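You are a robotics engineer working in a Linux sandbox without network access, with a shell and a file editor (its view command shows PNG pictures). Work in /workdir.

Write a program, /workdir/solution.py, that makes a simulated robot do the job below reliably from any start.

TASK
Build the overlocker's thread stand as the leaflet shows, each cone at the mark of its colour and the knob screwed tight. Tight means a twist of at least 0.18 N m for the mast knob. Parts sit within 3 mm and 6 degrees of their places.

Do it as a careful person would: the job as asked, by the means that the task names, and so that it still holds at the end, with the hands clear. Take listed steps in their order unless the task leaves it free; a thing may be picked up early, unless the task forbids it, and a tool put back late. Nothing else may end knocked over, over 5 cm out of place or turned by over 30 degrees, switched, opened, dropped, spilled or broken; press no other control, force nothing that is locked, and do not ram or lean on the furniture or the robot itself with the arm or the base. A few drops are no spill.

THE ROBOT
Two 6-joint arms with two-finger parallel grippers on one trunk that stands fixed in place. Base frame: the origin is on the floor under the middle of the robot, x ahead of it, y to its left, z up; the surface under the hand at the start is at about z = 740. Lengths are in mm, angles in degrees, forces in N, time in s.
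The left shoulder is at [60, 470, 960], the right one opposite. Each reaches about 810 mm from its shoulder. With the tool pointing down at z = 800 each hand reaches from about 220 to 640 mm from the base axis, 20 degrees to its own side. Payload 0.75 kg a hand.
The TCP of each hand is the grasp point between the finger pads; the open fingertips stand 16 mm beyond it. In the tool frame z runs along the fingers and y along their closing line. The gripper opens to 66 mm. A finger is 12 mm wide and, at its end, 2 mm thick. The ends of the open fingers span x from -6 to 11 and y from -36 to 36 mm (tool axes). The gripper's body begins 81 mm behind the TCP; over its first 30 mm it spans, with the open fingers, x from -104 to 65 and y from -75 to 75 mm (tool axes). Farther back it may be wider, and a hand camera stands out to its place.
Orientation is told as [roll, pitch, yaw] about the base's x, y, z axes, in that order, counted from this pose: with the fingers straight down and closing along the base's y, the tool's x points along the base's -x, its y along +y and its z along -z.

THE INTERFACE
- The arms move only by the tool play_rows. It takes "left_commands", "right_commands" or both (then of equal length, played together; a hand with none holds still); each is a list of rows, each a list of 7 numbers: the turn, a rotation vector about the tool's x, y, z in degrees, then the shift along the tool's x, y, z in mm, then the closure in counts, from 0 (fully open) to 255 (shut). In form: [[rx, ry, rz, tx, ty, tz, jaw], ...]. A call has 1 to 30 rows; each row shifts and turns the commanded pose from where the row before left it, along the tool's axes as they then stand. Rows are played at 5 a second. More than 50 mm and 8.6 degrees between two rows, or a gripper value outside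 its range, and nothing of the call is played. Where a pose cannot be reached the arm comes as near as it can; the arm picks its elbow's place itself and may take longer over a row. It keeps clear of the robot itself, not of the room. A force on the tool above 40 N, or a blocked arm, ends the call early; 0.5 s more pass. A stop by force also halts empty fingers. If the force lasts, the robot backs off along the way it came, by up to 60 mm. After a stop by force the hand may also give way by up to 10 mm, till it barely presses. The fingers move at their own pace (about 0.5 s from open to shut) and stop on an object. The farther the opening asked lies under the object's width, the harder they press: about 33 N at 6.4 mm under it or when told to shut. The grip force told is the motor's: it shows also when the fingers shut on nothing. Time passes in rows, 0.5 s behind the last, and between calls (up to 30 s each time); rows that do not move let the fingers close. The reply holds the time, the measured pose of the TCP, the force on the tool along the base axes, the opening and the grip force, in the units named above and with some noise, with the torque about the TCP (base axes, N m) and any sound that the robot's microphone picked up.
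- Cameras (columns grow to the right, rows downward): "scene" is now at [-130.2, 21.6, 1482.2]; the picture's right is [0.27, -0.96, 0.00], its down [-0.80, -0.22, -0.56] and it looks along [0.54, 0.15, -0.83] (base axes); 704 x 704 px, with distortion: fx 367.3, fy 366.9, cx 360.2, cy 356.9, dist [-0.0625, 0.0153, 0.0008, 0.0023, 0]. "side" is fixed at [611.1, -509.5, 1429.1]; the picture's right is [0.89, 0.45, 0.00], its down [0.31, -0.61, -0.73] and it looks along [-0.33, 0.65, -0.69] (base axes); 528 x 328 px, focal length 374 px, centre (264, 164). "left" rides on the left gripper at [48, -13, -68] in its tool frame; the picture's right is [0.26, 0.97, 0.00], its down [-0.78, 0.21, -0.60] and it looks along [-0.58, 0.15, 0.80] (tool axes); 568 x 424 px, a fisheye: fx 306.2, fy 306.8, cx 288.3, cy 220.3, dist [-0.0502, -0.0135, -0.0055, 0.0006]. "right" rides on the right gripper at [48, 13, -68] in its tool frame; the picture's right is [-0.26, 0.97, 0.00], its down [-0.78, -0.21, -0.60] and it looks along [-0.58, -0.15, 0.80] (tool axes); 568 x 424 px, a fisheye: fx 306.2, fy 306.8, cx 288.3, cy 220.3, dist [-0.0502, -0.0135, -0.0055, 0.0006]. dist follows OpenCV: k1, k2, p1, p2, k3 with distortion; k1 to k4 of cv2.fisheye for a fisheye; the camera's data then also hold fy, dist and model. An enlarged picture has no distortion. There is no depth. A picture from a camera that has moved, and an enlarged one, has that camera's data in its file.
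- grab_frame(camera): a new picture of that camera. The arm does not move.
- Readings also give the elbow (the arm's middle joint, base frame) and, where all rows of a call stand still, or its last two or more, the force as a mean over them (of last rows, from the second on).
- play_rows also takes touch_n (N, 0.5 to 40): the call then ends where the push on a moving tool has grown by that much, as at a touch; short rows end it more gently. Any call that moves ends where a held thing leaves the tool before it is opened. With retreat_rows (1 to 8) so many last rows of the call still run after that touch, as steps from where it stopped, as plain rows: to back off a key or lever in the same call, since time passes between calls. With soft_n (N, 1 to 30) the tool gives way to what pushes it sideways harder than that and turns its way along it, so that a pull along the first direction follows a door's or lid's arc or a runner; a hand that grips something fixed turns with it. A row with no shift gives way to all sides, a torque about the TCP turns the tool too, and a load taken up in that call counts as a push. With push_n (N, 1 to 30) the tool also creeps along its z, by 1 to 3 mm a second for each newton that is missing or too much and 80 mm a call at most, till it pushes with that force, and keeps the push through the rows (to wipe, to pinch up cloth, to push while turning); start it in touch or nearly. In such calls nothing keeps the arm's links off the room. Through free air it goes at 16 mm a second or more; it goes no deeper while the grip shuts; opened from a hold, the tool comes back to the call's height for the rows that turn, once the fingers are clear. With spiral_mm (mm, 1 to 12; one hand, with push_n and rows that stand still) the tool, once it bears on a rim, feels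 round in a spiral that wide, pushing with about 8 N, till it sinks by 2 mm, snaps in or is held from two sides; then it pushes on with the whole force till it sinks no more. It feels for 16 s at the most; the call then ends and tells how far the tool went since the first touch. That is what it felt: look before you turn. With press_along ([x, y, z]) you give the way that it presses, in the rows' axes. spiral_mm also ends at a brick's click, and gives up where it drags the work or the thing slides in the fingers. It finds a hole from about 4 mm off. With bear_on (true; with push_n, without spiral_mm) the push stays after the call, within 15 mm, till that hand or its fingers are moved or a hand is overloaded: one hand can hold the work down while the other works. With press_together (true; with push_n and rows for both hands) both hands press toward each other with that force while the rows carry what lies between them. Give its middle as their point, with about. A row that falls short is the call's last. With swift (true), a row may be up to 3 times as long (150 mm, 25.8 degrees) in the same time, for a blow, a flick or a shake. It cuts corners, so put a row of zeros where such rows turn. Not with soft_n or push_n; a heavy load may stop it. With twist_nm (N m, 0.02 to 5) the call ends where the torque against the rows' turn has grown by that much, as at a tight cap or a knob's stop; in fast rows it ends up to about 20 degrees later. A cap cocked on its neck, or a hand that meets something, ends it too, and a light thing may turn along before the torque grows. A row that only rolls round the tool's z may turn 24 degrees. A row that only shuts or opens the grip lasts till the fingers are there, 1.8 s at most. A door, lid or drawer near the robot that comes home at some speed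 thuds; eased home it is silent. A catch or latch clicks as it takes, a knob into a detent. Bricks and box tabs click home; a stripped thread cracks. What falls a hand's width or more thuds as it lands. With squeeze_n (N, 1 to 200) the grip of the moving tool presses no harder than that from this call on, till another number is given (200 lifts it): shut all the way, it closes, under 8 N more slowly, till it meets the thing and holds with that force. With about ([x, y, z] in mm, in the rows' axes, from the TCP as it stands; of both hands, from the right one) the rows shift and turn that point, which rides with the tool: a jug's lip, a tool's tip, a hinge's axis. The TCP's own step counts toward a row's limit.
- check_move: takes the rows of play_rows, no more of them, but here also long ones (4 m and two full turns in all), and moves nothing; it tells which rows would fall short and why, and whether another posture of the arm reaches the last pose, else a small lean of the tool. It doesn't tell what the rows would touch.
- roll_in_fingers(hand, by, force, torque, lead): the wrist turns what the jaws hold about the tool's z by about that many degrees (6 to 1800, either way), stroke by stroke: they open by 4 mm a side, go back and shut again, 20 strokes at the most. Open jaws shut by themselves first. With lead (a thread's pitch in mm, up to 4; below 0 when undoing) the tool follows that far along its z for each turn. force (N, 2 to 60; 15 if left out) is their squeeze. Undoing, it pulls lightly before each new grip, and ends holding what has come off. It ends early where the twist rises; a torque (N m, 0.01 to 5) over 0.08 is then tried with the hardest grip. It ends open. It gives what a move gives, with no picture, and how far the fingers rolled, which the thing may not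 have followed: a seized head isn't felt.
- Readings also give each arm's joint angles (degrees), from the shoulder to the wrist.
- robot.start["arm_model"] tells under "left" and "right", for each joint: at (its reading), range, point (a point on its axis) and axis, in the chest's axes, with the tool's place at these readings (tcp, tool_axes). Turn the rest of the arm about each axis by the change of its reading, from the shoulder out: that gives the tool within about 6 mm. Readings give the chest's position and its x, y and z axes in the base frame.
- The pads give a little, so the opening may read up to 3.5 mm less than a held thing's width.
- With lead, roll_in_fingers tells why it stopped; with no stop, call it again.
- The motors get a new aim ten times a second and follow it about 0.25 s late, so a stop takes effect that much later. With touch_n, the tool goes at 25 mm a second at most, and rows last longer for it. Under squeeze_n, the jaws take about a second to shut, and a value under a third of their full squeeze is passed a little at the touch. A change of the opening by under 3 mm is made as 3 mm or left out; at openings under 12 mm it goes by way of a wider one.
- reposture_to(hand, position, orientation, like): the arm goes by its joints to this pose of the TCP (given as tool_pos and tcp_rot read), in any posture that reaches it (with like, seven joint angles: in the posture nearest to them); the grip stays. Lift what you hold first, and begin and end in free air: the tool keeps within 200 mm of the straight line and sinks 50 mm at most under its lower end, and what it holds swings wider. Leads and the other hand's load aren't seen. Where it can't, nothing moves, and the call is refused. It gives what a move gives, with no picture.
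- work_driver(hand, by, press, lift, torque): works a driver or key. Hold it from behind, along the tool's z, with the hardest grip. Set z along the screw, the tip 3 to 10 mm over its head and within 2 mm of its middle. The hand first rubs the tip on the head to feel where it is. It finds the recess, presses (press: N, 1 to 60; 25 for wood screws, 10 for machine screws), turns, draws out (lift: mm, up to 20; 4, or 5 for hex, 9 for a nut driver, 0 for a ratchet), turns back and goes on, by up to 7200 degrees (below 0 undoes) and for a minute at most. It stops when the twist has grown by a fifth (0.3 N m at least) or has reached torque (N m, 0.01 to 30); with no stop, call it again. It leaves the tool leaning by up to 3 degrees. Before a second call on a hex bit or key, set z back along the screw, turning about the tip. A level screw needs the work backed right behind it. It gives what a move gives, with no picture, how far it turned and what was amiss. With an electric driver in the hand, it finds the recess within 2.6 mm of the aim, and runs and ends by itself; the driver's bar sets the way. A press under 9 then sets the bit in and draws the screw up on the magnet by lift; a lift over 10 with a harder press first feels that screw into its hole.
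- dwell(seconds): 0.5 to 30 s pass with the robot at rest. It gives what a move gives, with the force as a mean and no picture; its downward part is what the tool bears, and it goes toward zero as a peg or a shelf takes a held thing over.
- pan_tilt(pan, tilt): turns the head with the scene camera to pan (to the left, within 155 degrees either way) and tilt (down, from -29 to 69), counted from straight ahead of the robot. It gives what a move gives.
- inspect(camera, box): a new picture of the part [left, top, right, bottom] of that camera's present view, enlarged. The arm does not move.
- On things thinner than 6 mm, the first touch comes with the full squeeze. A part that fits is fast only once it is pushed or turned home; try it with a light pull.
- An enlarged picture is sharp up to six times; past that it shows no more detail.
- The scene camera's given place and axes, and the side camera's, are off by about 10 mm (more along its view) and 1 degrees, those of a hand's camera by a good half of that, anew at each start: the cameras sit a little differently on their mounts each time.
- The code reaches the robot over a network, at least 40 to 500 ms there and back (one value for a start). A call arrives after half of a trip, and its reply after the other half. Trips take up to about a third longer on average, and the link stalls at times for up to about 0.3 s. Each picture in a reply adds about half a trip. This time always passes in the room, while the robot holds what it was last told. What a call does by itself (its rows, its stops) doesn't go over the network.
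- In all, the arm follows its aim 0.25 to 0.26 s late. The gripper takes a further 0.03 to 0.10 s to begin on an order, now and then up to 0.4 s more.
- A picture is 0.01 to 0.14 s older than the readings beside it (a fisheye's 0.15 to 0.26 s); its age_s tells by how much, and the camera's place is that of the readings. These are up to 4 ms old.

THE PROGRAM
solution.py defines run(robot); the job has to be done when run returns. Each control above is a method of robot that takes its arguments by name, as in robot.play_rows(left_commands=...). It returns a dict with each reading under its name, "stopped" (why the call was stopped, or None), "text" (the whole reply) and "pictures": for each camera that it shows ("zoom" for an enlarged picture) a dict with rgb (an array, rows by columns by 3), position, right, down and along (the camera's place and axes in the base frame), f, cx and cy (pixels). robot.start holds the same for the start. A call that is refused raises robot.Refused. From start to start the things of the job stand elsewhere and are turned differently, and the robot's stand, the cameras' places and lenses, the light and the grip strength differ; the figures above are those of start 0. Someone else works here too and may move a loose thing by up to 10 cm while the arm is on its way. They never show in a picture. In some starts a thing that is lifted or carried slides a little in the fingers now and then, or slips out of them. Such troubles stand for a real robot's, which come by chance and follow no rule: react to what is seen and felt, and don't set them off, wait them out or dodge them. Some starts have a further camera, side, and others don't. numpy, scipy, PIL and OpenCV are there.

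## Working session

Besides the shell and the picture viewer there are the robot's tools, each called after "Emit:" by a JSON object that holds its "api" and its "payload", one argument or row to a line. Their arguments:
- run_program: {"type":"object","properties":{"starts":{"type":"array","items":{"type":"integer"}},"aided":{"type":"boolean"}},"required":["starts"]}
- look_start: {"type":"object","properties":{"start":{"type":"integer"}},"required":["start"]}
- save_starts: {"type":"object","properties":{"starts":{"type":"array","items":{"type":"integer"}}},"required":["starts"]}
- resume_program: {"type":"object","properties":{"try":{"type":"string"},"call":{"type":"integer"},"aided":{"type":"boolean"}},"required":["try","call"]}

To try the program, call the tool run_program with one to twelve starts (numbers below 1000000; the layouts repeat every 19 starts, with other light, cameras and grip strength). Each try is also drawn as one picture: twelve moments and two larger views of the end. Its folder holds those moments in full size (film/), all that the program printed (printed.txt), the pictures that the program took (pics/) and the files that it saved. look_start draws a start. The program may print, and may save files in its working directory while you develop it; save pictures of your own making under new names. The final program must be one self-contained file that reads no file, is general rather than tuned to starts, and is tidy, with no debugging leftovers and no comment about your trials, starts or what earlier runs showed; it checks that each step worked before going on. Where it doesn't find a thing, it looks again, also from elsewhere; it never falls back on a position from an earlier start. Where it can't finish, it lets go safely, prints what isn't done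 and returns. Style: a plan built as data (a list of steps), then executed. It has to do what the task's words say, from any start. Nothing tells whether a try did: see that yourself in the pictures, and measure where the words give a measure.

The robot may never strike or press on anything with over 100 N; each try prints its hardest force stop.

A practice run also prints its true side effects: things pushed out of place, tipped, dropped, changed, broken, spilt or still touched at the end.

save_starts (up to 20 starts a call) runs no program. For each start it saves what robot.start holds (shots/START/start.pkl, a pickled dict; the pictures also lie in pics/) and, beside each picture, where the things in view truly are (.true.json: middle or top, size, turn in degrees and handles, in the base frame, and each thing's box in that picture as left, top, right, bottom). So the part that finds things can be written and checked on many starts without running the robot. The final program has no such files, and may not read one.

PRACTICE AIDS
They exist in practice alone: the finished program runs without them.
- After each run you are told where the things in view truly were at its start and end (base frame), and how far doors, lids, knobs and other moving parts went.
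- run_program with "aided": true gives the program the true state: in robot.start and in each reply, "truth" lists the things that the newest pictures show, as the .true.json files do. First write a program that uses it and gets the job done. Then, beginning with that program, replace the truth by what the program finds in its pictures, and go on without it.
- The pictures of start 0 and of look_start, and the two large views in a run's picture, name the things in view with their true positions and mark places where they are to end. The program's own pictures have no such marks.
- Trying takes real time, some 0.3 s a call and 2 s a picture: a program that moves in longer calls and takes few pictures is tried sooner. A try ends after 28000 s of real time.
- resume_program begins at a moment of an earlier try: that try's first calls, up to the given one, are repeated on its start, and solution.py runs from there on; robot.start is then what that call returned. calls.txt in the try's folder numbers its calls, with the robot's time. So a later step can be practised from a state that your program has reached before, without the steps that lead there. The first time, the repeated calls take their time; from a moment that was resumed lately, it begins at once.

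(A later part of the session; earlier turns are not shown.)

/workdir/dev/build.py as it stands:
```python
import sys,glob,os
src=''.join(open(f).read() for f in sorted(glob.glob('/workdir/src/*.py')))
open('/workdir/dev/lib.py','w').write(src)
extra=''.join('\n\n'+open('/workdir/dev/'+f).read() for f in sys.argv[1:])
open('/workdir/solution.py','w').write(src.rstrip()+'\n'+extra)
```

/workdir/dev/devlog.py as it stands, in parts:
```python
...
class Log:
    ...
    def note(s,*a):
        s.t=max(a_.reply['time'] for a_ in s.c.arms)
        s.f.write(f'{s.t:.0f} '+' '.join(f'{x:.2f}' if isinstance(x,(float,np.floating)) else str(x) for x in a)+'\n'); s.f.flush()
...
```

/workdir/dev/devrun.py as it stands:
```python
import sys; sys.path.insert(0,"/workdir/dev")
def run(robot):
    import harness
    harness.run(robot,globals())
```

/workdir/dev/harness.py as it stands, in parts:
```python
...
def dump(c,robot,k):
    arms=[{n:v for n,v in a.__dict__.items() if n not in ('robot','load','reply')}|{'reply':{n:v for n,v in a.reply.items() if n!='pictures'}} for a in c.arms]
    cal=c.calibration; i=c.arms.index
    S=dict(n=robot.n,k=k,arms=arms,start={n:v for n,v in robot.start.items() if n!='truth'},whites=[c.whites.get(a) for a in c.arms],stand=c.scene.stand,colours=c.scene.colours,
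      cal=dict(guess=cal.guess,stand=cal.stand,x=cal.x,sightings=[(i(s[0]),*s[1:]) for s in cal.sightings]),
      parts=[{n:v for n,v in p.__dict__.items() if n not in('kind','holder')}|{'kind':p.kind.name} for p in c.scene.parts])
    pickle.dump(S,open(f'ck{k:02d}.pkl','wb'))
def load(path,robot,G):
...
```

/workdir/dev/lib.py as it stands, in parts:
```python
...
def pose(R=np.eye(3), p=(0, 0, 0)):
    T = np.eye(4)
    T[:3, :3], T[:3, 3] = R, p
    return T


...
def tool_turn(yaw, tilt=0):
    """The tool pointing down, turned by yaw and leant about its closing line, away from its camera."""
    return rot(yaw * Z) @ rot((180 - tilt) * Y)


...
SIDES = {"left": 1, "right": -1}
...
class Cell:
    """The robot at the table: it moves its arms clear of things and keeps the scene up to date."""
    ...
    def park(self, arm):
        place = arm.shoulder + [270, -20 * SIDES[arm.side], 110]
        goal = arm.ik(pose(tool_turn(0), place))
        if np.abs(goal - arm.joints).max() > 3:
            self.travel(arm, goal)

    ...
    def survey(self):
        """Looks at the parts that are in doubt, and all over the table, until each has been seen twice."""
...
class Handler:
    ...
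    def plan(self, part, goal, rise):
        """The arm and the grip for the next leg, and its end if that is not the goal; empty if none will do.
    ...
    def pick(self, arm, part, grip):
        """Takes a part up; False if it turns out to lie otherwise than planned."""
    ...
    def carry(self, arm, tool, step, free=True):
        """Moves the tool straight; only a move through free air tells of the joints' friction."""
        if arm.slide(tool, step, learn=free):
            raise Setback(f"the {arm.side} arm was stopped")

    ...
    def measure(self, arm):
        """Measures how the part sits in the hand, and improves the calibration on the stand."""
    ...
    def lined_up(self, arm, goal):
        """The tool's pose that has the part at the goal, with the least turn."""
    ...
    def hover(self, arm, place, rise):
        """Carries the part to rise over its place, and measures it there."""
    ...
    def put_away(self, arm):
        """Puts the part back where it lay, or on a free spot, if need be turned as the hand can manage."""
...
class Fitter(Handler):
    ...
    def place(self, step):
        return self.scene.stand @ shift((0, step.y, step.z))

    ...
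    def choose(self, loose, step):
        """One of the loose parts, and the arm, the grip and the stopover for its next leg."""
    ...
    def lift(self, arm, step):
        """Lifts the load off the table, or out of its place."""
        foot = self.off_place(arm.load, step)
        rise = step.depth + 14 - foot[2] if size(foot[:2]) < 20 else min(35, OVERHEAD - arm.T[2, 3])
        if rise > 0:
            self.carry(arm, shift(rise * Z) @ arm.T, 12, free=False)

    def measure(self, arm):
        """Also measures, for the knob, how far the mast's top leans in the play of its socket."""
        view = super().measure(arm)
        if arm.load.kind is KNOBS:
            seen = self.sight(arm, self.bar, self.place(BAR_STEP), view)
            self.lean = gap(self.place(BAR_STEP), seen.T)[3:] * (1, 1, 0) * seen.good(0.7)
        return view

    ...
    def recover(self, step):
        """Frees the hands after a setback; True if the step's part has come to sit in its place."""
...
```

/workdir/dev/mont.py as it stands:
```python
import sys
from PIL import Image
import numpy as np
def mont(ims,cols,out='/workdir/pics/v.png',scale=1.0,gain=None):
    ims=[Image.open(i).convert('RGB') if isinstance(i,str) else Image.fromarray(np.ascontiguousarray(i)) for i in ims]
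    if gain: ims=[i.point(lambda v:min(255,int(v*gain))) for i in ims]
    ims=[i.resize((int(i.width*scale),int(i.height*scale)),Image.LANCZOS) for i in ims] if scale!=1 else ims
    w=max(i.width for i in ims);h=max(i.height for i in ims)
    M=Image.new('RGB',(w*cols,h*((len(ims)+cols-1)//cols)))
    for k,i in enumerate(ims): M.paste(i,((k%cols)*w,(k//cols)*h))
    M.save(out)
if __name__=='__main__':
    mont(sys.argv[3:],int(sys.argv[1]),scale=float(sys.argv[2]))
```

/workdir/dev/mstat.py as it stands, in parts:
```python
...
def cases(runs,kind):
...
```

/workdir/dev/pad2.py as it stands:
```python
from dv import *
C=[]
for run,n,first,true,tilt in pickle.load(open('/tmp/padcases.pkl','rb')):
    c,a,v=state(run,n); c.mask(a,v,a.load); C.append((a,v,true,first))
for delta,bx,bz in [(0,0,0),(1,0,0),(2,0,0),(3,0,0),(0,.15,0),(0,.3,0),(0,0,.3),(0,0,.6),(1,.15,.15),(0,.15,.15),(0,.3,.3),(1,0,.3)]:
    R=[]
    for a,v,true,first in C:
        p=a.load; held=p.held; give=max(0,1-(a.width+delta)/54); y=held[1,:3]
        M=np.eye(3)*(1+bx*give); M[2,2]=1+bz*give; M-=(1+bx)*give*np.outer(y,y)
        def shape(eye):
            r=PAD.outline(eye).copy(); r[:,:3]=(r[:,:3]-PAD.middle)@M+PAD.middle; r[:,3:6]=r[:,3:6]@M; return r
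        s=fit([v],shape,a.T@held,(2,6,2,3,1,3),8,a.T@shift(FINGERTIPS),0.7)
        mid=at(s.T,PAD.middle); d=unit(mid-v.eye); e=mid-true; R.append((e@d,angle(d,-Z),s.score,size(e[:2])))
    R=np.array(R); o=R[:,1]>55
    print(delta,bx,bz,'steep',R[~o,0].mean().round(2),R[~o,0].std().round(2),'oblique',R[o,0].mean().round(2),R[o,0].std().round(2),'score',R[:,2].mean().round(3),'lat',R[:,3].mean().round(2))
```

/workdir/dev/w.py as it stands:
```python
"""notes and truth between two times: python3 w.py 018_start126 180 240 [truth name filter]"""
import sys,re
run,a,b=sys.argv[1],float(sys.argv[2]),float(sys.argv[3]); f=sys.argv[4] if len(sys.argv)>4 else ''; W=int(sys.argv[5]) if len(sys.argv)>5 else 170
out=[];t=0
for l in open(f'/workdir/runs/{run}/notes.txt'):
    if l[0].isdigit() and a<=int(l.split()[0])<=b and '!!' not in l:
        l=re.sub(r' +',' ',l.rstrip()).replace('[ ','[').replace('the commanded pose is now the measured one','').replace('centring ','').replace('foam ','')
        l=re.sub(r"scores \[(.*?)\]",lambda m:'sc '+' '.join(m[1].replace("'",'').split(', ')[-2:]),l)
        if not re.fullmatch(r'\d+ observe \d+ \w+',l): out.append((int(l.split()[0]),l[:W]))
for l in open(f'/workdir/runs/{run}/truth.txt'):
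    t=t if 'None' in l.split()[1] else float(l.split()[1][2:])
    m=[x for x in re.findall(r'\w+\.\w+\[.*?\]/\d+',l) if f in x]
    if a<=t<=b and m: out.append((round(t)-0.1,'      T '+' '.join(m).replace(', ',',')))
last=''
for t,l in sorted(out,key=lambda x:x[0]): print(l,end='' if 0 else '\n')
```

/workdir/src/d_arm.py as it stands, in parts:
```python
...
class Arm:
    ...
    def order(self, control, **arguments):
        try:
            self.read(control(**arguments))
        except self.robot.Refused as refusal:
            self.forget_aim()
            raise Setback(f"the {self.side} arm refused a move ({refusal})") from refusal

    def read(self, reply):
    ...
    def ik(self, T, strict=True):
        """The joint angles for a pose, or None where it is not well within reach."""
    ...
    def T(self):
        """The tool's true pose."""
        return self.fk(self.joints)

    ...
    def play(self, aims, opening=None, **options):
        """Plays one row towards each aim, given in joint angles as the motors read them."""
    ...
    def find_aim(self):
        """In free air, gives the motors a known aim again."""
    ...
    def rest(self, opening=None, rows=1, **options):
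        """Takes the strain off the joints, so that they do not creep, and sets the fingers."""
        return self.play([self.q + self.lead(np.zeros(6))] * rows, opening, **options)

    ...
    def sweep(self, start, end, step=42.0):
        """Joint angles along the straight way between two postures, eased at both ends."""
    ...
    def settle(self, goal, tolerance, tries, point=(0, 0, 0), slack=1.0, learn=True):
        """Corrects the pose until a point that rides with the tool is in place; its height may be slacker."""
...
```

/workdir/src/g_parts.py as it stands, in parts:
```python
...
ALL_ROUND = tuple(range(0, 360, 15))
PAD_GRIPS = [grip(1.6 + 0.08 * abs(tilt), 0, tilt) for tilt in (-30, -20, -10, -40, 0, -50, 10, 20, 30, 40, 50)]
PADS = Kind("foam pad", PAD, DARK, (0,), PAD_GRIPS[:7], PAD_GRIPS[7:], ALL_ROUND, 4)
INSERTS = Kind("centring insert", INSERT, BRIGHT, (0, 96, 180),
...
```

```bash
cd /workdir; grep STEP runs/018_start140/notes.txt | head -3; python3 - <<'E'
f='src/g_parts.py'; s=open(f).read()
a='''PAD_GRIPS = [grip(1.6 + 0.08 * abs(tilt), 0, tilt) for tilt in (-30, -20, -10, -40, 0, -50, 10, 20, 30, 40, 50)]
'''
b='''PAD_GRIPS = [grip(1.6 + 0.03 * abs(tilt), 0, tilt, 3.5 + 3 * np.sign(tilt))
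             for tilt in (-20, -30, -10, 0, -40, 10, -50, 20, 30, 40, 50)]
'''
assert a in s; s=s.replace(a,b).replace('PAD_GRIPS[:7], PAD_GRIPS[7:]','PAD_GRIPS[:6], PAD_GRIPS[6:]'); open(f,'w').write(s)
E
cat > dev/opts.py <<'E'
RESUME='018_start140/ck01.pkl'; STOP=0
def HOOK(c,h,D,G,robot,plan):
    import numpy as np
    shift,Z,X,Y=G['shift'],G['Z'],G['X'],G['Y']; step=plan[1]; place=lambda:h.place(step)
    for sq in (4,8,14,24):
        G['PADS'].squeeze=sq; D.note('SQUEEZE',sq)
        try:
            c.survey()
            part,arm,grip,via=h.choose([p for p in c.scene.parts if p.kind is step.kind and not p.placed],step)
            if not h.pick(arm,part,grip): continue
            h.lift(arm,step); h.hover(arm,place,84)
            for off in (3.5,-3.5):
                d=arm.T[:3,1]; d=np.cross(d,Z)
                tool=shift(off*d)@h.lined_up(arm,place())
                h.carry(arm,shift(76*Z)@tool,6); arm.settle(shift(73*Z)@tool,0.8,3,part.held[:3,3],slack=3)
                h.carry(arm,shift(63*Z)@tool,3,free=False); h.measure(arm)
                h.carry(arm,shift(20*Z)@arm.T,8,free=False); arm.rest(); h.measure(arm)
            h.put_away(arm)
        except G['Setback'] as e:
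            D.note('PRINT',e); h.recover(step)
E
cd dev; python3 build.py devrun.py
```

```text
79 STEP 0 call 39
243 STEP 1 call 110
287 STEP 2 call 135
```

Emit:
{"api": "resume_program", "payload": {
  "try": "018_start140",
  "call": 110,
  "aided": true
}}

```text
start 140: the program ran to its end; ended at 435 s after 122 calls; force stops 0; side effects: none; picture: runs/019_start140/film.png
truly, at the start (base frame, mm): foam pad middle [458.0, -65.0, 753.0], turned 19.0 degrees; centring insert middle [305.0, -128.0, 769.0], turned 119.0 degrees; yellow overlock cone middle [384.0, 390.0, 801.0], turned 115.0 degrees; foam pad middle [508.0, -193.0, 752.0], turned 40.0 degrees; centring insert middle [294.0, -234.0, 769.0], turned 124.0 degrees; green overlock cone middle [291.0, 529.0, 801.0], turned 91.0 degrees; foam pad middle [375.0, -80.0, 753.0], turned -90.0 degrees; centring insert middle [278.0, -25.0, 769.0], turned 170.0 degrees; red overlock cone middle [465.0, 527.0, 801.0], turned 170.0 degrees; foam pad middle [375.0, -170.0, 753.0], turned -90.0 degrees; centring insert middle [374.0, -252.0, 765.0], turned -36.0 degrees; blue overlock cone middle [283.0, 361.0, 801.0], turned -151.0 degrees; square mast middle [302.0, 154.0, 765.0], turned 178.0 degrees; thread guide bar middle [230.0, 155.0, 765.0], turned -90.0 degrees; mast knob middle [258.0, 458.0, 759.0], turned 30.0 degrees; thread stand base middle [407.0, 155.0, 791.0], turned -90.0 degrees
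truly, at the end (base frame, mm): foam pad middle [245.0, -62.0, 753.0], turned -75.0 degrees; centring insert middle [305.0, -128.0, 769.0], turned 119.0 degrees; yellow overlock cone middle [384.0, 390.0, 801.0], turned 115.0 degrees; foam pad middle [508.0, -193.0, 752.0], turned 40.0 degrees; centring insert middle [294.0, -234.0, 769.0], turned 124.0 degrees; green overlock cone middle [291.0, 529.0, 801.0], turned 91.0 degrees; foam pad middle [407.0, 277.0, 767.0], turned 90.0 degrees; centring insert middle [278.0, -25.0, 769.0], turned 170.0 degrees; red overlock cone middle [465.0, 527.0, 801.0], turned 170.0 degrees; foam pad middle [375.0, -170.0, 753.0], turned -90.0 degrees; centring insert middle [374.0, -253.0, 765.0], turned -36.0 degrees; blue overlock cone middle [283.0, 361.0, 801.0], turned -151.0 degrees; square mast middle [302.0, 154.0, 765.0], turned 178.0 degrees; thread guide bar middle [230.0, 155.0, 765.0], turned -90.0 degrees; mast knob middle [258.0, 458.0, 759.0], turned 30.0 degrees; thread stand board middle [342.0, 155.0, 749.0], turned -90.0 degrees
```

```bash
cd /workdir; python3 dev/w.py 019_start140 0 999 zzz | grep "SQUE\|picked\|measure\|PRINT\|STOP\|PLAN" | sed 's/ stand.* at / at /'; cat > dev/ov.py <<'E'
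"""montage of overlays: python3 ov.py run n n n"""
import sys,glob,cv2,numpy as np
ims=[cv2.imread(sorted(glob.glob(f'/workdir/runs/{sys.argv[1]}/ov/{int(n):03d}_*.jpg'))[0]) for n in sys.argv[2:]]
k=min(3,len(ims)) if len(ims)!=4 else 2; ims+=[ims[0]*0]*(-len(ims)%k)
cv2.imwrite('/workdir/pics/ov.png',np.vstack([np.hstack(ims[i:i+k]) for i in range(0,len(ims),k)]))
E
```

```text
243 SQUEEZE 4
243 PLAN pad 48.00 left from [51. -220. -9.] tilt 30 None
260 picked True pad w 51.70 grip 1.50
270 measure 2 pad w 49.60 moved [0.1 0.1 0.1 -1.3 -0.1 1. ] sc 0.85/54 0.87/54 at [-1.3 46.1 82.4]
278 measure 3 pad w 49.60 moved [-0.2 13.8 0.6 1.6 0.2 -1.3] sc 0.62/56 0.85/54 at [1.6 45. 67.2]
281 measure 4 pad w 49.60 moved [0. 0.3 0.1 0. -0. 0.3] sc 0.87/54 0.86/49 at [-0.1 45.2 81.3]
286 measure 5 pad w 49.80 moved [-2.7 -31.4 -0.8 -0.1 0. -5.1] sc 0.37/54 0.90/50 at [-0.9 51.3 67.1]
290 measure 6 pad w 49.60 moved [-0.2 -0.4 -0.1 -1. -0. 0.7] sc 0.86/50 0.88/50 at [-2.5 51.8 81.7]
296 measure 7 pad w 49.60 moved [-1.3 -4.2 -0.9 0.7 -0.1 -1.1] sc 0.88/50 0.98/50 at [-172. -216.5 40.4]
305 SQUEEZE 8
305 PLAN pad 48.00 left from [-176. -217. 5.] tilt 40 None
308 picked False pad w 63.50 grip 0.10
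308 SQUEEZE 14
313 PLAN pad 48.00 left from [-165. -216. -10.] tilt 10 None
328 picked True pad w 46.40 grip 10.10
336 measure 11 pad w 40.10 moved [-0. 0.2 0.4 -0.6 -0.2 -0.4] sc 0.86/51 0.90/51 at [-3.3 43.2 82.6]
343 measure 12 pad w 40.10 moved [0. 0.3 0.4 0. 0.1 -0.2] sc 0.88/52 0.90/52 at [1.8 44.5 70.2]
347 measure 13 pad w 39.90 moved [-0.1 0.2 0.5 0.1 -0.2 -0.1] sc 0.80/51 0.87/52 at [2.2 43.4 89.9]
353 measure 14 pad w 40.30 moved [-0.1 0. 0.5 0.2 -0.3 -0.6] sc 0.90/51 0.90/51 at [0.1 50.8 70.6]
356 measure 15 pad w 40.10 moved [-0. 0.1 0.5 0.1 0. -0.3] sc 0.88/51 0.87/53 at [1. 50.5 91.3]
363 measure 16 pad w 40.10 moved [-0.1 0.1 0.5 -0. -0. -0.2] sc 0.87/52 0.86/50 at [-161.2 -213. 19.3]
372 SQUEEZE 24
372 PLAN pad 48.00 left from [-162. -216. -9.] tilt 0 None
392 picked True pad w 44.50 grip 12.10
399 measure 18 pad w 37.60 moved [0. 0.2 0.2 -3.2 -0.5 -1.1] sc 0.85/52 0.87/47 at [-3.1 41.6 84.9]
407 measure 19 pad w 37.80 moved [0.1 0.3 0.1 -0. 0. -0.1] sc 0.87/52 0.85/47 at [1.9 44.2 71.2]
410 measure 20 pad w 37.40 moved [0. 0.3 0.1 0.1 -0. -0.3] sc 0.86/51 0.90/48 at [3.9 42.4 94.8]
418 measure 21 pad w 37.80 moved [-0. 0.2 0. 0. -0. -0.3] sc 0.88/50 0.87/46 at [-0.1 51.4 71.6]
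421 measure 22 pad w 37.40 moved [0.1 0.1 -0.1 0.1 -0. -0.4] sc 0.88/49 0.87/47 at [0.8 49.7 94.7]
427 measure 23 pad w 37.40 moved [0.1 0. -0.2 -0. 0.1 -0. ] sc 0.94/49 0.90/48 at [-159.1 -217.9 20.4]
```

```bash
cd /workdir/dev; python3 - <<'E'
from mstat import *
C=[x for x in cases(['019_start140'],'pad') if x[4].width<43]
pickle.dump([(r,n,f,t,tl) for r,n,f,c,a,v,t,tl in C],open('/tmp/padcases.pkl','wb')); print(len(C))
E
sed -i 's/^for delta,bx,bz in .*/for delta,bx,bz in [(0,0,0),(1.4,0,0),(2.4,0,0),(0,.1,0),(1.4,.1,0),(1.4,.2,0),(1.4,0,.2),(1.4,0,.5),(1.4,.1,.1),(1.4,.2,.2),(0,.2,.2)]:/; s/o=R\[:,1\]>55/o=R[:,1]>22/' pad2.py; python3 pad2.py; python3 ov.py 019_start140 12 14 19 23
```

```text
12
0 0 0 steep -2.21 0.58 oblique -3.94 0.28 score 0.859 lat 1.34
1.4 0 0 steep -0.74 0.58 oblique -2.4 0.11 score 0.881 lat 1.2
2.4 0 0 steep 0.27 0.49 oblique -0.77 0.46 score 0.87 lat 1.21
0 0.1 0 steep -1.15 0.45 oblique -2.96 0.34 score 0.8 lat 1.14
1.4 0.1 0 steep 0.01 0.69 oblique -1.46 0.15 score 0.885 lat 1.28
1.4 0.2 0 steep 0.73 0.61 oblique -0.71 0.19 score 0.854 lat 1.6
1.4 0 0.2 steep -0.59 0.57 oblique -2.11 0.14 score 0.887 lat 1.18
1.4 0 0.5 steep -0.31 0.54 oblique -1.64 0.16 score 0.892 lat 1.16
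1.4 0.1 0.1 steep 0.1 0.68 oblique -1.34 0.16 score 0.883 lat 1.29
1.4 0.2 0.2 steep 0.92 0.55 oblique -0.35 0.22 score 0.84 lat 1.65
0 0.2 0.2 steep -0.01 0.45 oblique -1.19 0.37 score 0.762 lat 1.36
```

View /workdir/pics/ov.png

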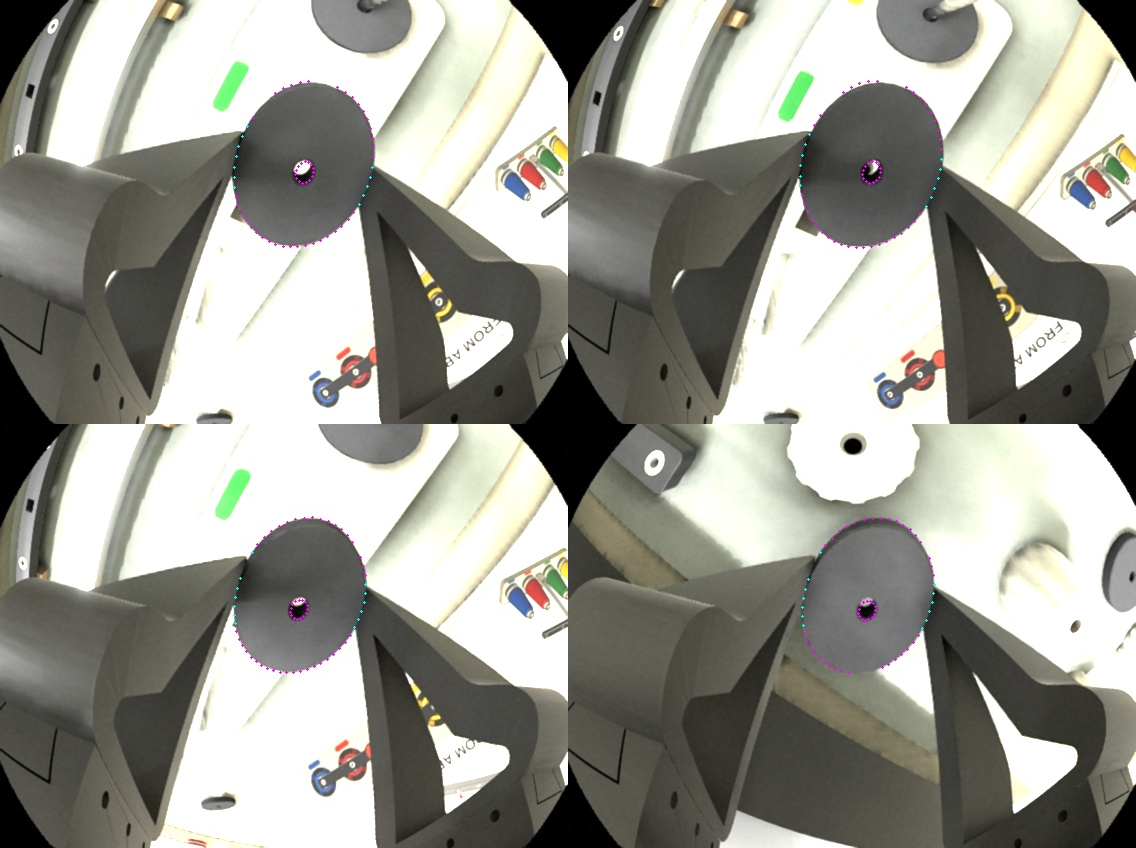

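```bash
cd /workdir; for r in 136 138 139 141 146 147; do grep -B9 "PRINT.*did not get round" runs/018_start$r/notes.txt | grep "slide\|PLAN\|PRINT" | sed 's/ \+/ /g; s/\[ /[/g; s/the fingers did.*//' | cut -c1-90 | head -14; done | head -64
```

```text
518 PLAN centring insert -48.00 left from [-188. -300. 4.] tilt 10 None
528 slide 20 by 52 err [2.5 3.2 -4.2] q [1 5 -1 -13 3 6] F [2 -4 5]
530 slide 30 by 5 err [2.2 2.3 -1.8] q [1 2 -1 -12 3 6] F [4 -8 -3]
531 slide 30 by 4 err [1.6 2.3 -2.7] q [1 2 2 -11 -2 5] F [7 -15 -4]
532 slide 5 by 8 err [2.1 0.9 -1.4] q [-1 0 2 -6 -5 1] F [3 -5 5]
533 slide 30 by 3 err [2.1 -0.3 0.3] q [0 0 -2 -6 -1 3] F [-3 9 -1]
534 slide 30 by 2 err [-0.1 3.6 -3. ] q [0 0 7 -5 -3 1] F [1 -2 0]
534 PRINT centring insert: 
538 slide 8 by 20 err [3.3 5.9 -9.5] q [-3 10 2 -10 0 0] F [-1 2 -8]
541 PLAN centring insert -48.00 left from [-190. -300. 5.] tilt 10 None
556 slide 20 by 56 err [5.1 3.9 -5.7] q [-2 7 -3 -14 2 4] F [2 -4 5]
557 slide 30 by 7 err [5. 3.3 -3.8] q [-2 4 -1 -14 0 5] F [6 -15 -2]
558 slide 5 by 10 err [4.6 5.1 -5.1] q [-3 5 1 -12 1 1] F [-1 3 4]
560 slide 30 by 9 err [3.2 2.3 -4.5] q [-1 5 0 -10 -2 -1] F [-1 4 -6]
682 PLAN centring insert -123.00 right from [-119. -406. -1.] tilt 30 None
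693 slide 20 by 54 err [1.6 3. -2.1] q [-1 10 -12 4 7 -2] F [3 4 6]
694 slide 30 by 5 err [1.2 2.4 -0.5] q [0 5 -8 2 5 -2] F [5 8 -3]
695 slide 30 by 3 err [0. 0.6 -2. ] q [0 5 -4 1 3 -1] F [7 11 -4]
696 slide 5 by 8 err [-0.7 -0.4 -3.5] q [1 8 -4 -2 3 2] F [2 4 6]
697 slide 30 by 4 err [-2.5 -2.3 -6. ] q [1 8 3 1 -4 2] F [6 10 -8]
697 PRINT centring insert: 
314 PRINT foam pad: the left arm was stopped
318 slide 8 by 20 err [-2.3 4.4 -7.5] q [-1 4 3 6 5 -2] F [12 -16 -8]
320 PLAN foam pad -123.00 right from [102. -325. -13.] tilt 30 [0. 0. 1. -45. -310. -14.]
341 slide 20 by 67 err [2.1 -0.7 0.4] q [-1 4 -11 -3 11 6] F [-6 -8 5]
342 slide 30 by 5 err [-0.4 -0.8 -0.2] q [0 2 -4 -3 8 8] F [-14 -14 4]
344 slide 5 by 10 err [3.9 3.1 5.3] q [0 3 -17 -4 10 9] F [-15 -14 4]
345 slide 30 by 7 err [3.7 3.1 4.8] q [-1 3 -15 2 7 4] F [11 12 -2]
345 PRINT foam pad: 
644 PLAN red cone -48.00 left from [116. 477. -0.] tilt 85 [-0.7 -0.7 -0.1 -84.5 553.2 6.3
659 slide 20 by 49 err [0.1 -2.3 -6.2] q [0 10 -7 4 5 6] F [4 5 4]
660 slide 30 by 3 err [-0.3 -1.8 -3.5] q [0 7 -6 3 6 3] F [1 -1 -2]
661 slide 30 by 4 err [-1.2 -2.1 -7.3] q [0 7 1 2 -2 2] F [22 15 -4]
662 slide 5 by 4 err [-0.5 -2.4 -4.3] q [2 3 2 -1 -2 0] F [-15 -10 5]
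664 slide 30 by 5 err [0.8 -2.9 -1.6] q [2 4 -4 2 4 0] F [6 4 -4]
665 slide 30 by 3 err [-1.3 -2.9 -4.2] q [1 0 9 2 -5 -4] F [23 15 -6]
665 PRINT red cone: 
669 slide 8 by 20 err [-1. -6.1 -13.3] q [2 17 -6 7 5 -1] F [-8 -6 -5]
672 PLAN red cone -48.00 left from [116. 477. 0.] tilt 85 [-0.8 -0.6 -0.1 -17.4 485.2 6.6]
685 slide 20 by 37 err [0.1 -6.6 -13.3] q [2 20 -12 9 9 2] F [6 5 4]
687 slide 30 by 11 err [-1.3 -5.4 -11.9] q [1 17 -8 7 8 1] F [21 15 -4]
688 slide 5 by 5 err [-1.7 -2.2 -4.8] q [-1 9 -6 6 10 0] F [22 16 -2]
689 slide 30 by 6 err [-1.7 -2.4 -4.7] q [-1 8 -5 6 8 -1] F [7 5 -5]
167 PLAN foam pad 123.00 left from [-32. -235. -10.] tilt 10 None
182 slide 20 by 51 err [0.1 3. -6.1] q [-1 8 -3 -3 4 1] F [3 -2 5]
183 slide 30 by 3 err [-0.1 1.3 -3.8] q [0 5 -3 -1 2 1] F [10 -13 -1]
184 slide 30 by 4 err [-0.3 1.3 -3.8] q [0 5 -2 -1 2 1] F [7 -10 -3]
186 slide 5 by 6 err [-0.6 1.9 -2.3] q [0 2 2 -3 1 1] F [-1 0 7]
187 slide 30 by 3 err [3.7 -3.5 3.3] q [0 2 -10 -2 0 -2] F [-5 7 -3]
187 PRINT foam pad: 
450 PLAN centring insert 48.00 left from [-190. -300. 4.] tilt 20 None
459 slide 20 by 61 err [1.1 -1.3 -1.7] q [3 10 -17 -11 9 6] F [-7 26 4]
461 slide 5 by 12 err [1.4 -1.9 1. ] q [2 11 -24 -9 14 4] F [-7 26 4]
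462 slide 30 by 3 err [1.1 -1.2 -0.3] q [2 11 -20 -7 13 4] F [8 -33 -5]
463 slide 30 by 2 err [1.1 -1.1 4. ] q [1 2 -11 -6 9 4] F [8 -32 -7]
463 PRINT centring insert: 
503 slide 8 by 20 err [0.1 -0.3 -6.7] q [0 11 -6 0 2 -1] F [-1 0 -8]
504 PLAN centring insert 48.00 left from [-194. -176. 5.] tilt 0 None
519 slide 20 by 55 err [-0.1 1.9 -1.1] q [-1 -1 4 -1 0 3] F [2 -4 3]
521 slide 30 by 3 err [0.1 0.8 -2.5] q [0 4 -3 0 3 0] F [-7 18 2]
522 slide 5 by 8 err [0.5 0.1 -2. ] q [0 5 -6 -1 6 -1] F [-2 5 4]
523 slide 30 by 2 err [0.5 1.2 -4.6] q [0 5 -1 -2 -1 -1] F [7 -18 -4]
524 slide 30 by 5 err [0.2 1.7 -4.1] q [0 4 2 -2 -2 -1] F [8 -19 -7]
524 PRINT centring insert: 
```

```bash
cd /workdir/dev; cat > explore8.py <<'E'

def run(robot):
    import pickle
    rng=np.random.default_rng(int(abs(robot.start['left_tool_pos'][0])*10))
    c=Cell(robot); out=[]
    for arm,n in zip(c.arms,(45,15)):
        s=SIDES[arm.side]; c.park(c.arms[arm is c.arms[0]]); k=0
        while k<n:
            p=np.array([rng.uniform(220,480),s*rng.uniform(-30,560),rng.uniform(950,1000)])
            T=pose(tool_turn(rng.uniform(0,360),rng.uniform(-60,60)),p); q0=arm.ik(T)
            if q0 is None or abs(q0[3])>110 or (rng.random()<0.6 and q0[2]>75): continue
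            k+=1
            arm.play(arm.sweep(arm.aim,q0)); d=np.array([0.8,3,3,2.5,2,2])*rng.choice([-1,1],6); rec=[]
            def go(a,rows=2):
                r=arm.play(list(np.linspace(arm.aim,a,rows+1)[1:])+[a]); rec.append((arm.aim.copy(),arm.q.copy(),arm.force,r))
            go(q0-d); go(q0+d)
            for i in range(3): go(arm.aim+0.1*np.sign(d),1)
            arm.order(robot.dwell,seconds=2); rec.append((arm.aim.copy(),arm.q.copy(),arm.force,None))
            go(q0-d,6)
            for i in range(3): go(arm.aim-0.3*np.sign(d),1)
            if arm.lost: arm.find_aim()
            else: out.append((arm.side,q0,d,rec))
    pickle.dump(out,open('fric.pkl','wb'))
E
python3 build.py explore8.py
```

```text
(no output)
```

Emit:
{"api": "run_program", "payload": {
  "starts": [147,141],
  "aided": true
}}

```text
start 147: the program ran to its end; ended at 1200 s after 675 calls; force stops 0; side effects: none; picture: runs/020_start147/film.png
truly, at the start (base frame, mm): foam pad middle [566.0, -111.0, 750.0], turned -89.0 degrees; centring insert middle [342.0, -60.0, 769.0], turned -90.0 degrees; yellow overlock cone middle [508.0, 374.0, 801.0], turned -141.0 degrees; foam pad middle [556.0, -189.0, 752.0], turned 103.0 degrees; centring insert middle [325.0, -144.0, 769.0], turned 8.0 degrees; green overlock cone middle [368.0, 523.0, 801.0], turned 17.0 degrees; foam pad middle [425.0, -80.0, 753.0], turned -90.0 degrees; centring insert middle [312.0, -252.0, 765.0], turned -7.0 degrees; red overlock cone middle [513.0, 639.0, 763.0], turned 171.0 degrees; foam pad middle [405.0, -216.0, 753.0], turned -153.0 degrees; centring insert middle [267.0, -145.0, 769.0], turned -90.0 degrees; blue overlock cone middle [381.0, 390.0, 801.0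], turned 24.0 degrees; square mast middle [352.0, 154.0, 765.0], turned 176.0 degrees; thread guide bar middle [280.0, 155.0, 765.0], turned -90.0 degrees; mast knob middle [310.0, 329.0, 759.0], turned 17.0 degrees; thread stand board middle [392.0, 155.0, 749.0], turned -90.0 degrees
truly, at the end (base frame, mm): foam pad middle [566.0, -111.0, 750.0], turned -89.0 degrees; centring insert middle [342.0, -60.0, 769.0], turned -90.0 degrees; yellow overlock cone middle [508.0, 374.0, 801.0], turned -141.0 degrees; foam pad middle [556.0, -189.0, 752.0], turned 103.0 degrees; centring insert middle [325.0, -144.0, 769.0], turned 8.0 degrees; green overlock cone middle [368.0, 523.0, 801.0], turned 17.0 degrees; foam pad middle [425.0, -80.0, 753.0], turned -90.0 degrees; centring insert middle [312.0, -252.0, 765.0], turned -7.0 degrees; red overlock cone middle [513.0, 639.0, 763.0], turned 171.0 degrees; foam pad middle [405.0, -216.0, 753.0], turned -153.0 degrees; centring insert middle [267.0, -145.0, 769.0], turned -90.0 degrees; blue overlock cone middle [381.0, 390.0, 801.0], turned 24.0 degrees; square mast middle [352.0, 154.0, 765.0], turned 176.0 degrees; thread guide bar middle [280.0, 155.0, 765.0], turned -90.0 degrees; mast knob middle [310.0, 329.0, 759.0], turned 17.0 degrees; ribbon reel middle [617.0, -560.0, 749.0], turned -75.0 degrees
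truly, parts that move: white sample box left lid wing turns from 90 (shut) to 0 (open) degrees: 0 at the start, 0 to 0 on the way, 0 at the end

start 141: the program ran to its end; ended at 1294 s after 676 calls; force stops 0; side effects: none; picture: runs/020_start141/film.png
truly, at the start (base frame, mm): foam pad middle [307.0, -148.0, 751.0], turned -81.0 degrees; centring insert middle [308.0, 24.0, 769.0], turned -46.0 degrees; yellow overlock cone middle [476.0, 466.0, 801.0], turned 75.0 degrees; foam pad middle [509.0, -137.0, 753.0], turned 138.0 degrees; centring insert middle [318.0, -70.0, 769.0], turned 119.0 degrees; green overlock cone middle [337.0, 638.0, 801.0], turned 168.0 degrees; foam pad middle [425.0, -39.0, 753.0], turned 180.0 degrees; centring insert middle [358.0, 105.0, 769.0], turned 119.0 degrees; red overlock cone middle [573.0, 732.0, 763.0], turned -15.0 degrees; foam pad middle [406.0, -114.0, 753.0], turned 171.0 degrees; centring insert middle [492.0, 28.0, 769.0], turned -105.0 degrees; blue overlock cone middle [390.0, 548.0, 801.0], turned 67.0 degrees; square mast middle [352.0, 254.0, 765.0], turned 176.0 degrees; thread guide bar middle [280.0, 255.0, 765.0], turned -90.0 degrees; mast knob middle [310.0, 503.0, 759.0], turned -57.0 degrees; thread stand board middle [392.0, 255.0, 749.0], turned -90.0 degrees
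truly, at the end (base frame, mm): foam pad middle [307.0, -148.0, 751.0], turned -81.0 degrees; centring insert middle [308.0, 24.0, 769.0], turned -46.0 degrees; yellow overlock cone middle [476.0, 466.0, 801.0], turned 75.0 degrees; foam pad middle [509.0, -137.0, 753.0], turned 138.0 degrees; centring insert middle [318.0, -70.0, 769.0], turned 119.0 degrees; green overlock cone middle [337.0, 638.0, 801.0], turned 168.0 degrees; foam pad middle [425.0, -39.0, 753.0], turned 180.0 degrees; centring insert middle [358.0, 105.0, 769.0], turned 119.0 degrees; red overlock cone middle [573.0, 732.0, 763.0], turned -15.0 degrees; foam pad middle [406.0, -114.0, 753.0], turned 171.0 degrees; centring insert middle [492.0, 28.0, 769.0], turned -105.0 degrees; blue overlock cone middle [390.0, 548.0, 801.0], turned 67.0 degrees; square mast middle [352.0, 254.0, 765.0], turned 176.0 degrees; thread guide bar middle [280.0, 255.0, 765.0], turned -90.0 degrees; mast knob middle [310.0, 503.0, 759.0], turned -57.0 degrees; thread stand board middle [392.0, 255.0, 749.0], turned -90.0 degrees
truly, parts that move: white sample box left lid wing turns from 90 (shut) to 0 (open) degrees: 0 at the start, 0 to 0 on the way, 0 at the end
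```

```bash
cd /workdir/dev; cat > fric.py <<'E'
from dv import *
for run in ('020_start147','020_start141'):
    o=pickle.load(open(f'/workdir/runs/{run}/fric.pkl','rb')); print(run,len(o))
    Q=np.array([x[1] for x in o]); S=np.sign([x[2] for x in o]); A=np.array([[r[0] for r in x[3]] for x in o]); q=np.array([[r[1] for r in x[3]] for x in o]); E=A-q
    half=(E[:,1]-E[:,6])*S/2; mid=(E[:,1]+E[:,6])/2; L=np.array([x[0]=='left' for x in o])
    print('half pct',*[np.percentile(half,p,axis=0) for p in (5,50,95)]); print('mid pct',*[np.percentile(mid,p,axis=0) for p in (5,50,95)])
    print('fast-slow',np.median((E[:,0]-E[:,6])*-S,axis=0),np.std((E[:,0]-E[:,6])*-S,axis=0))
    for k in (2,3,4,5): print('step .1' if k<5 else 'dwell',np.median((q[:,k]-q[:,k-1])*S,axis=0),np.std((q[:,k]-q[:,k-1])*S,axis=0))
    for k in (7,8,9): print('step .3',np.median((q[:,k]-q[:,k-1])*-S,axis=0),np.std((q[:,k]-q[:,k-1])*-S,axis=0))
    if run.endswith('7'):
        i=np.argsort(Q[:,2])[::3]; print(np.c_[Q[i].round(),half[i],mid[i]].round(1))
E
python3 build.py devrun.py; python3 fric.py
```

```text
020_start147 60
half pct [-0.    0.53  0.   -0.04 -0.17 -0.07] [0.15 0.9  0.44 0.17 0.26 0.19] [0.34 1.42 0.93 0.33 0.45 0.38]
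mid pct [-0.22 -1.08 -1.16 -1.36 -0.29 -0.34] [ 0.1  -0.56 -0.26 -0.4   0.37  0.19] [0.62 0.03 0.39 0.52 0.96 1.16]
fast-slow [-0.02 -0.03  0.03 -0.01 -0.01  0.02] [0.17 0.31 0.54 0.22 0.34 0.33]
step .1 [0.07 0.12 0.17 0.07 0.06 0.08] [0.13 0.15 0.25 0.17 0.19 0.19]
step .1 [0.09 0.1  0.11 0.04 0.09 0.09] [0.11 0.17 0.29 0.18 0.2  0.25]
step .1 [0.1  0.07 0.09 0.05 0.06 0.05] [0.09 0.17 0.18 0.2  0.18 0.22]
dwell [ 0.02  0.06  0.07  0.    0.02 -0.  ] [0.05 0.06 0.1  0.07 0.07 0.06]
step .3 [0.29 0.33 0.33 0.34 0.31 0.37] [0.12 0.16 0.21 0.33 0.19 0.37]
step .3 [0.3  0.34 0.27 0.26 0.32 0.23] [0.13 0.17 0.22 0.31 0.22 0.33]
step .3 [0.31 0.28 0.3  0.32 0.23 0.33] [0.12 0.16 0.2  0.21 0.19 0.22]
[[  77.    49.    32.   -34.   112.   -73.     0.2    1.5    0.7    0.2    0.2    0.2   -0.2   -0.5   -0.5    0.2    0.1   -0.3]
 [  45.    45.    39.     4.    90.   152.     0.2    1.     0.1    0.2   -0.     0.2    0.1   -0.6   -0.6   -0.4    0.5   -0.1]
 [  38.    43.    45.   -17.   118.   146.     0.1    1.2    0.3    0.2    0.2    0.2    0.1   -0.6    0.1   -0.4    0.1    0. ]
 [  66.    38.    48.     6.   105.    27.     0.2    1.4   -0.5   -0.     0.4    0.2   -0.2   -0.8    0.2    0.3    0.1   -0.1]
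 [  27.    35.    57.     6.   113.  -166.    -0.1    0.8    0.1    0.1    0.4   -0.1    0.1   -0.8   -0.3   -0.6    0.5    0.3]
 [  60.    36.    66.   -44.    67.   -96.     0.3    0.9    0.1    0.3    0.4    0.2   -0.1   -1.1    0.4   -0.2    0.2   -0.2]
 [  46.    29.    69.     4.    74.   156.     0.1    0.9    0.8    0.3    0.1    0.    -0.    -0.6   -0.2   -0.4    0.4   -0. ]
 [  27.    25.    70.    19.    94.    63.     0.4    1.2    0.6    0.1    0.2    0.4    0.    -0.    -0.6    0.2    0.2    0. ]
 [  -5.    25.    73.    22.   104.  -135.     0.1    0.9    0.5    0.     0.4    0.2    0.3   -0.6   -1.2   -1.     0.7    0.7]
 [  53.    18.    82.    -7.    74.  -129.     0.1    1.1    0.8    0.    -0.     0.2   -0.2   -0.4   -0.2   -0.2    0.4   -0.1]
 [ -17.    13.    88.    14.    78.   -86.     0.2    0.5    1.     0.     0.1    0.1    0.2   -0.6   -1.6   -1.2    0.8    0.9]
 [  58.    10.    91.   -11.    72.  -122.     0.2    1.1    0.4    0.1    0.3    0.2   -0.3   -0.2    0.1   -0.2   -0.    -0.1]
 [  33.    12.    93.    21.    47.   -40.     0.2    1.     0.4    0.2    0.2    0.2    0.2   -0.8   -0.3   -0.9    0.4    0.8]
 [  10.     8.   101.     9.   101.  -164.     0.2    0.7    0.3    0.2    0.1    0.1    0.1   -0.9   -0.2   -0.7    0.8    0.6]
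 [  32.    -5.   110.     7.    88.  -150.     0.2    0.9    0.2    0.2   -0.2    0.1    0.3   -0.1   -1.    -0.7    1.3    0.7]
 [  -6.   -10.   115.    12.    79.  -109.     0.1    0.6    0.4    0.3   -0.     0.1    0.6   -0.3   -1.4   -1.4    1.1    1.4]
 [  13.    -5.   121.     9.    93.    16.     0.1    0.8    0.4    0.2    0.3    0.3    0.2   -0.2   -0.6   -0.7    0.7    0.9]
 [  42.    -8.   128.   -56.    28.  -105.     0.     1.2    0.1    0.3    0.1    0.4    0.4   -0.1   -0.    -0.9    0.4    0.5]
 [  56.   -15.   130.   -36.    34.  -125.     0.1    0.7    0.9   -0.4   -0.2   -0.4    0.3   -0.    -0.7    0.7    0.9   -0.8]
 [  -2.   -21.   134.    42.    63.   -94.     0.4    0.5    0.8    0.3    0.5   -0.1    0.6   -0.4   -0.4   -1.2   -0.5    1.1]]
020_start141 60
half pct [-0.07  0.49  0.01  0.01 -0.04 -0.13] [0.1  0.95 0.47 0.19 0.17 0.21] [0.25 1.27 0.82 0.47 0.51 0.45]
mid pct [-0.42 -1.24 -0.77 -0.85 -0.41 -0.54] [-0.04 -0.35 -0.37 -0.09  0.19 -0.03] [0.52 0.28 0.59 0.4  0.55 0.71]
fast-slow [ 0.02  0.06 -0.02 -0.03  0.05  0.07] [0.2  0.27 0.42 0.24 0.3  0.41]
step .1 [0.1  0.12 0.19 0.06 0.11 0.11] [0.11 0.11 0.18 0.21 0.16 0.24]
step .1 [0.08 0.09 0.09 0.06 0.04 0.08] [0.14 0.13 0.16 0.22 0.19 0.26]
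step .1 [0.09 0.09 0.13 0.09 0.09 0.08] [0.11 0.11 0.17 0.27 0.18 0.28]
dwell [0.02 0.05 0.11 0.01 0.01 0.01] [0.06 0.06 0.1  0.09 0.08 0.12]
step .3 [0.29 0.31 0.3  0.34 0.3  0.38] [0.11 0.17 0.21 0.24 0.24 0.35]
step .3 [0.34 0.34 0.27 0.22 0.31 0.23] [0.14 0.19 0.23 0.31 0.23 0.32]
step .3 [0.28 0.32 0.31 0.32 0.3  0.28] [0.14 0.16 0.2  0.3  0.22 0.36]
```

```bash
cd /workdir; ls; wc -l src/*.py; cat dev/opts.py; ls runs | tail -20
```

```text
dev
pics
runs
shots
solution.py
src
start0
  115 src/a_geom.py
  236 src/b_vision.py
  184 src/c_shapes.py
  205 src/d_arm.py
   96 src/e_calib.py
  105 src/f_scene.py
  229 src/g_parts.py
  216 src/h_cell.py
  291 src/i_handling.py
  246 src/j_job.py
 1923 total
RESUME='018_start140/ck01.pkl'; STOP=0
def HOOK(c,h,D,G,robot,plan):
    import numpy as np
    shift,Z,X,Y=G['shift'],G['Z'],G['X'],G['Y']; step=plan[1]; place=lambda:h.place(step)
    for sq in (4,8,14,24):
        G['PADS'].squeeze=sq; D.note('SQUEEZE',sq)
        try:
            c.survey()
            part,arm,grip,via=h.choose([p for p in c.scene.parts if p.kind is step.kind and not p.placed],step)
            if not h.pick(arm,part,grip): continue
            h.lift(arm,step); h.hover(arm,place,84)
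            for off in (3.5,-3.5):
                d=arm.T[:3,1]; d=np.cross(d,Z)
                tool=shift(off*d)@h.lined_up(arm,place())
                h.carry(arm,shift(76*Z)@tool,6); arm.settle(shift(73*Z)@tool,0.8,3,part.held[:3,3],slack=3)
                h.carry(arm,shift(63*Z)@tool,3,free=False); h.measure(arm)
                h.carry(arm,shift(20*Z)@arm.T,8,free=False); arm.rest(); h.measure(arm)
            h.put_away(arm)
        except G['Setback'] as e:
            D.note('PRINT',e); h.recover(step)
016_start123
016_start124
016_start126
017_start116
017_start126
018_start114
018_start116
018_start124
018_start126
018_start136
018_start137
018_start138
018_start139
018_start140
018_start141
018_start146
018_start147
019_start140
020_start141
020_start147
```

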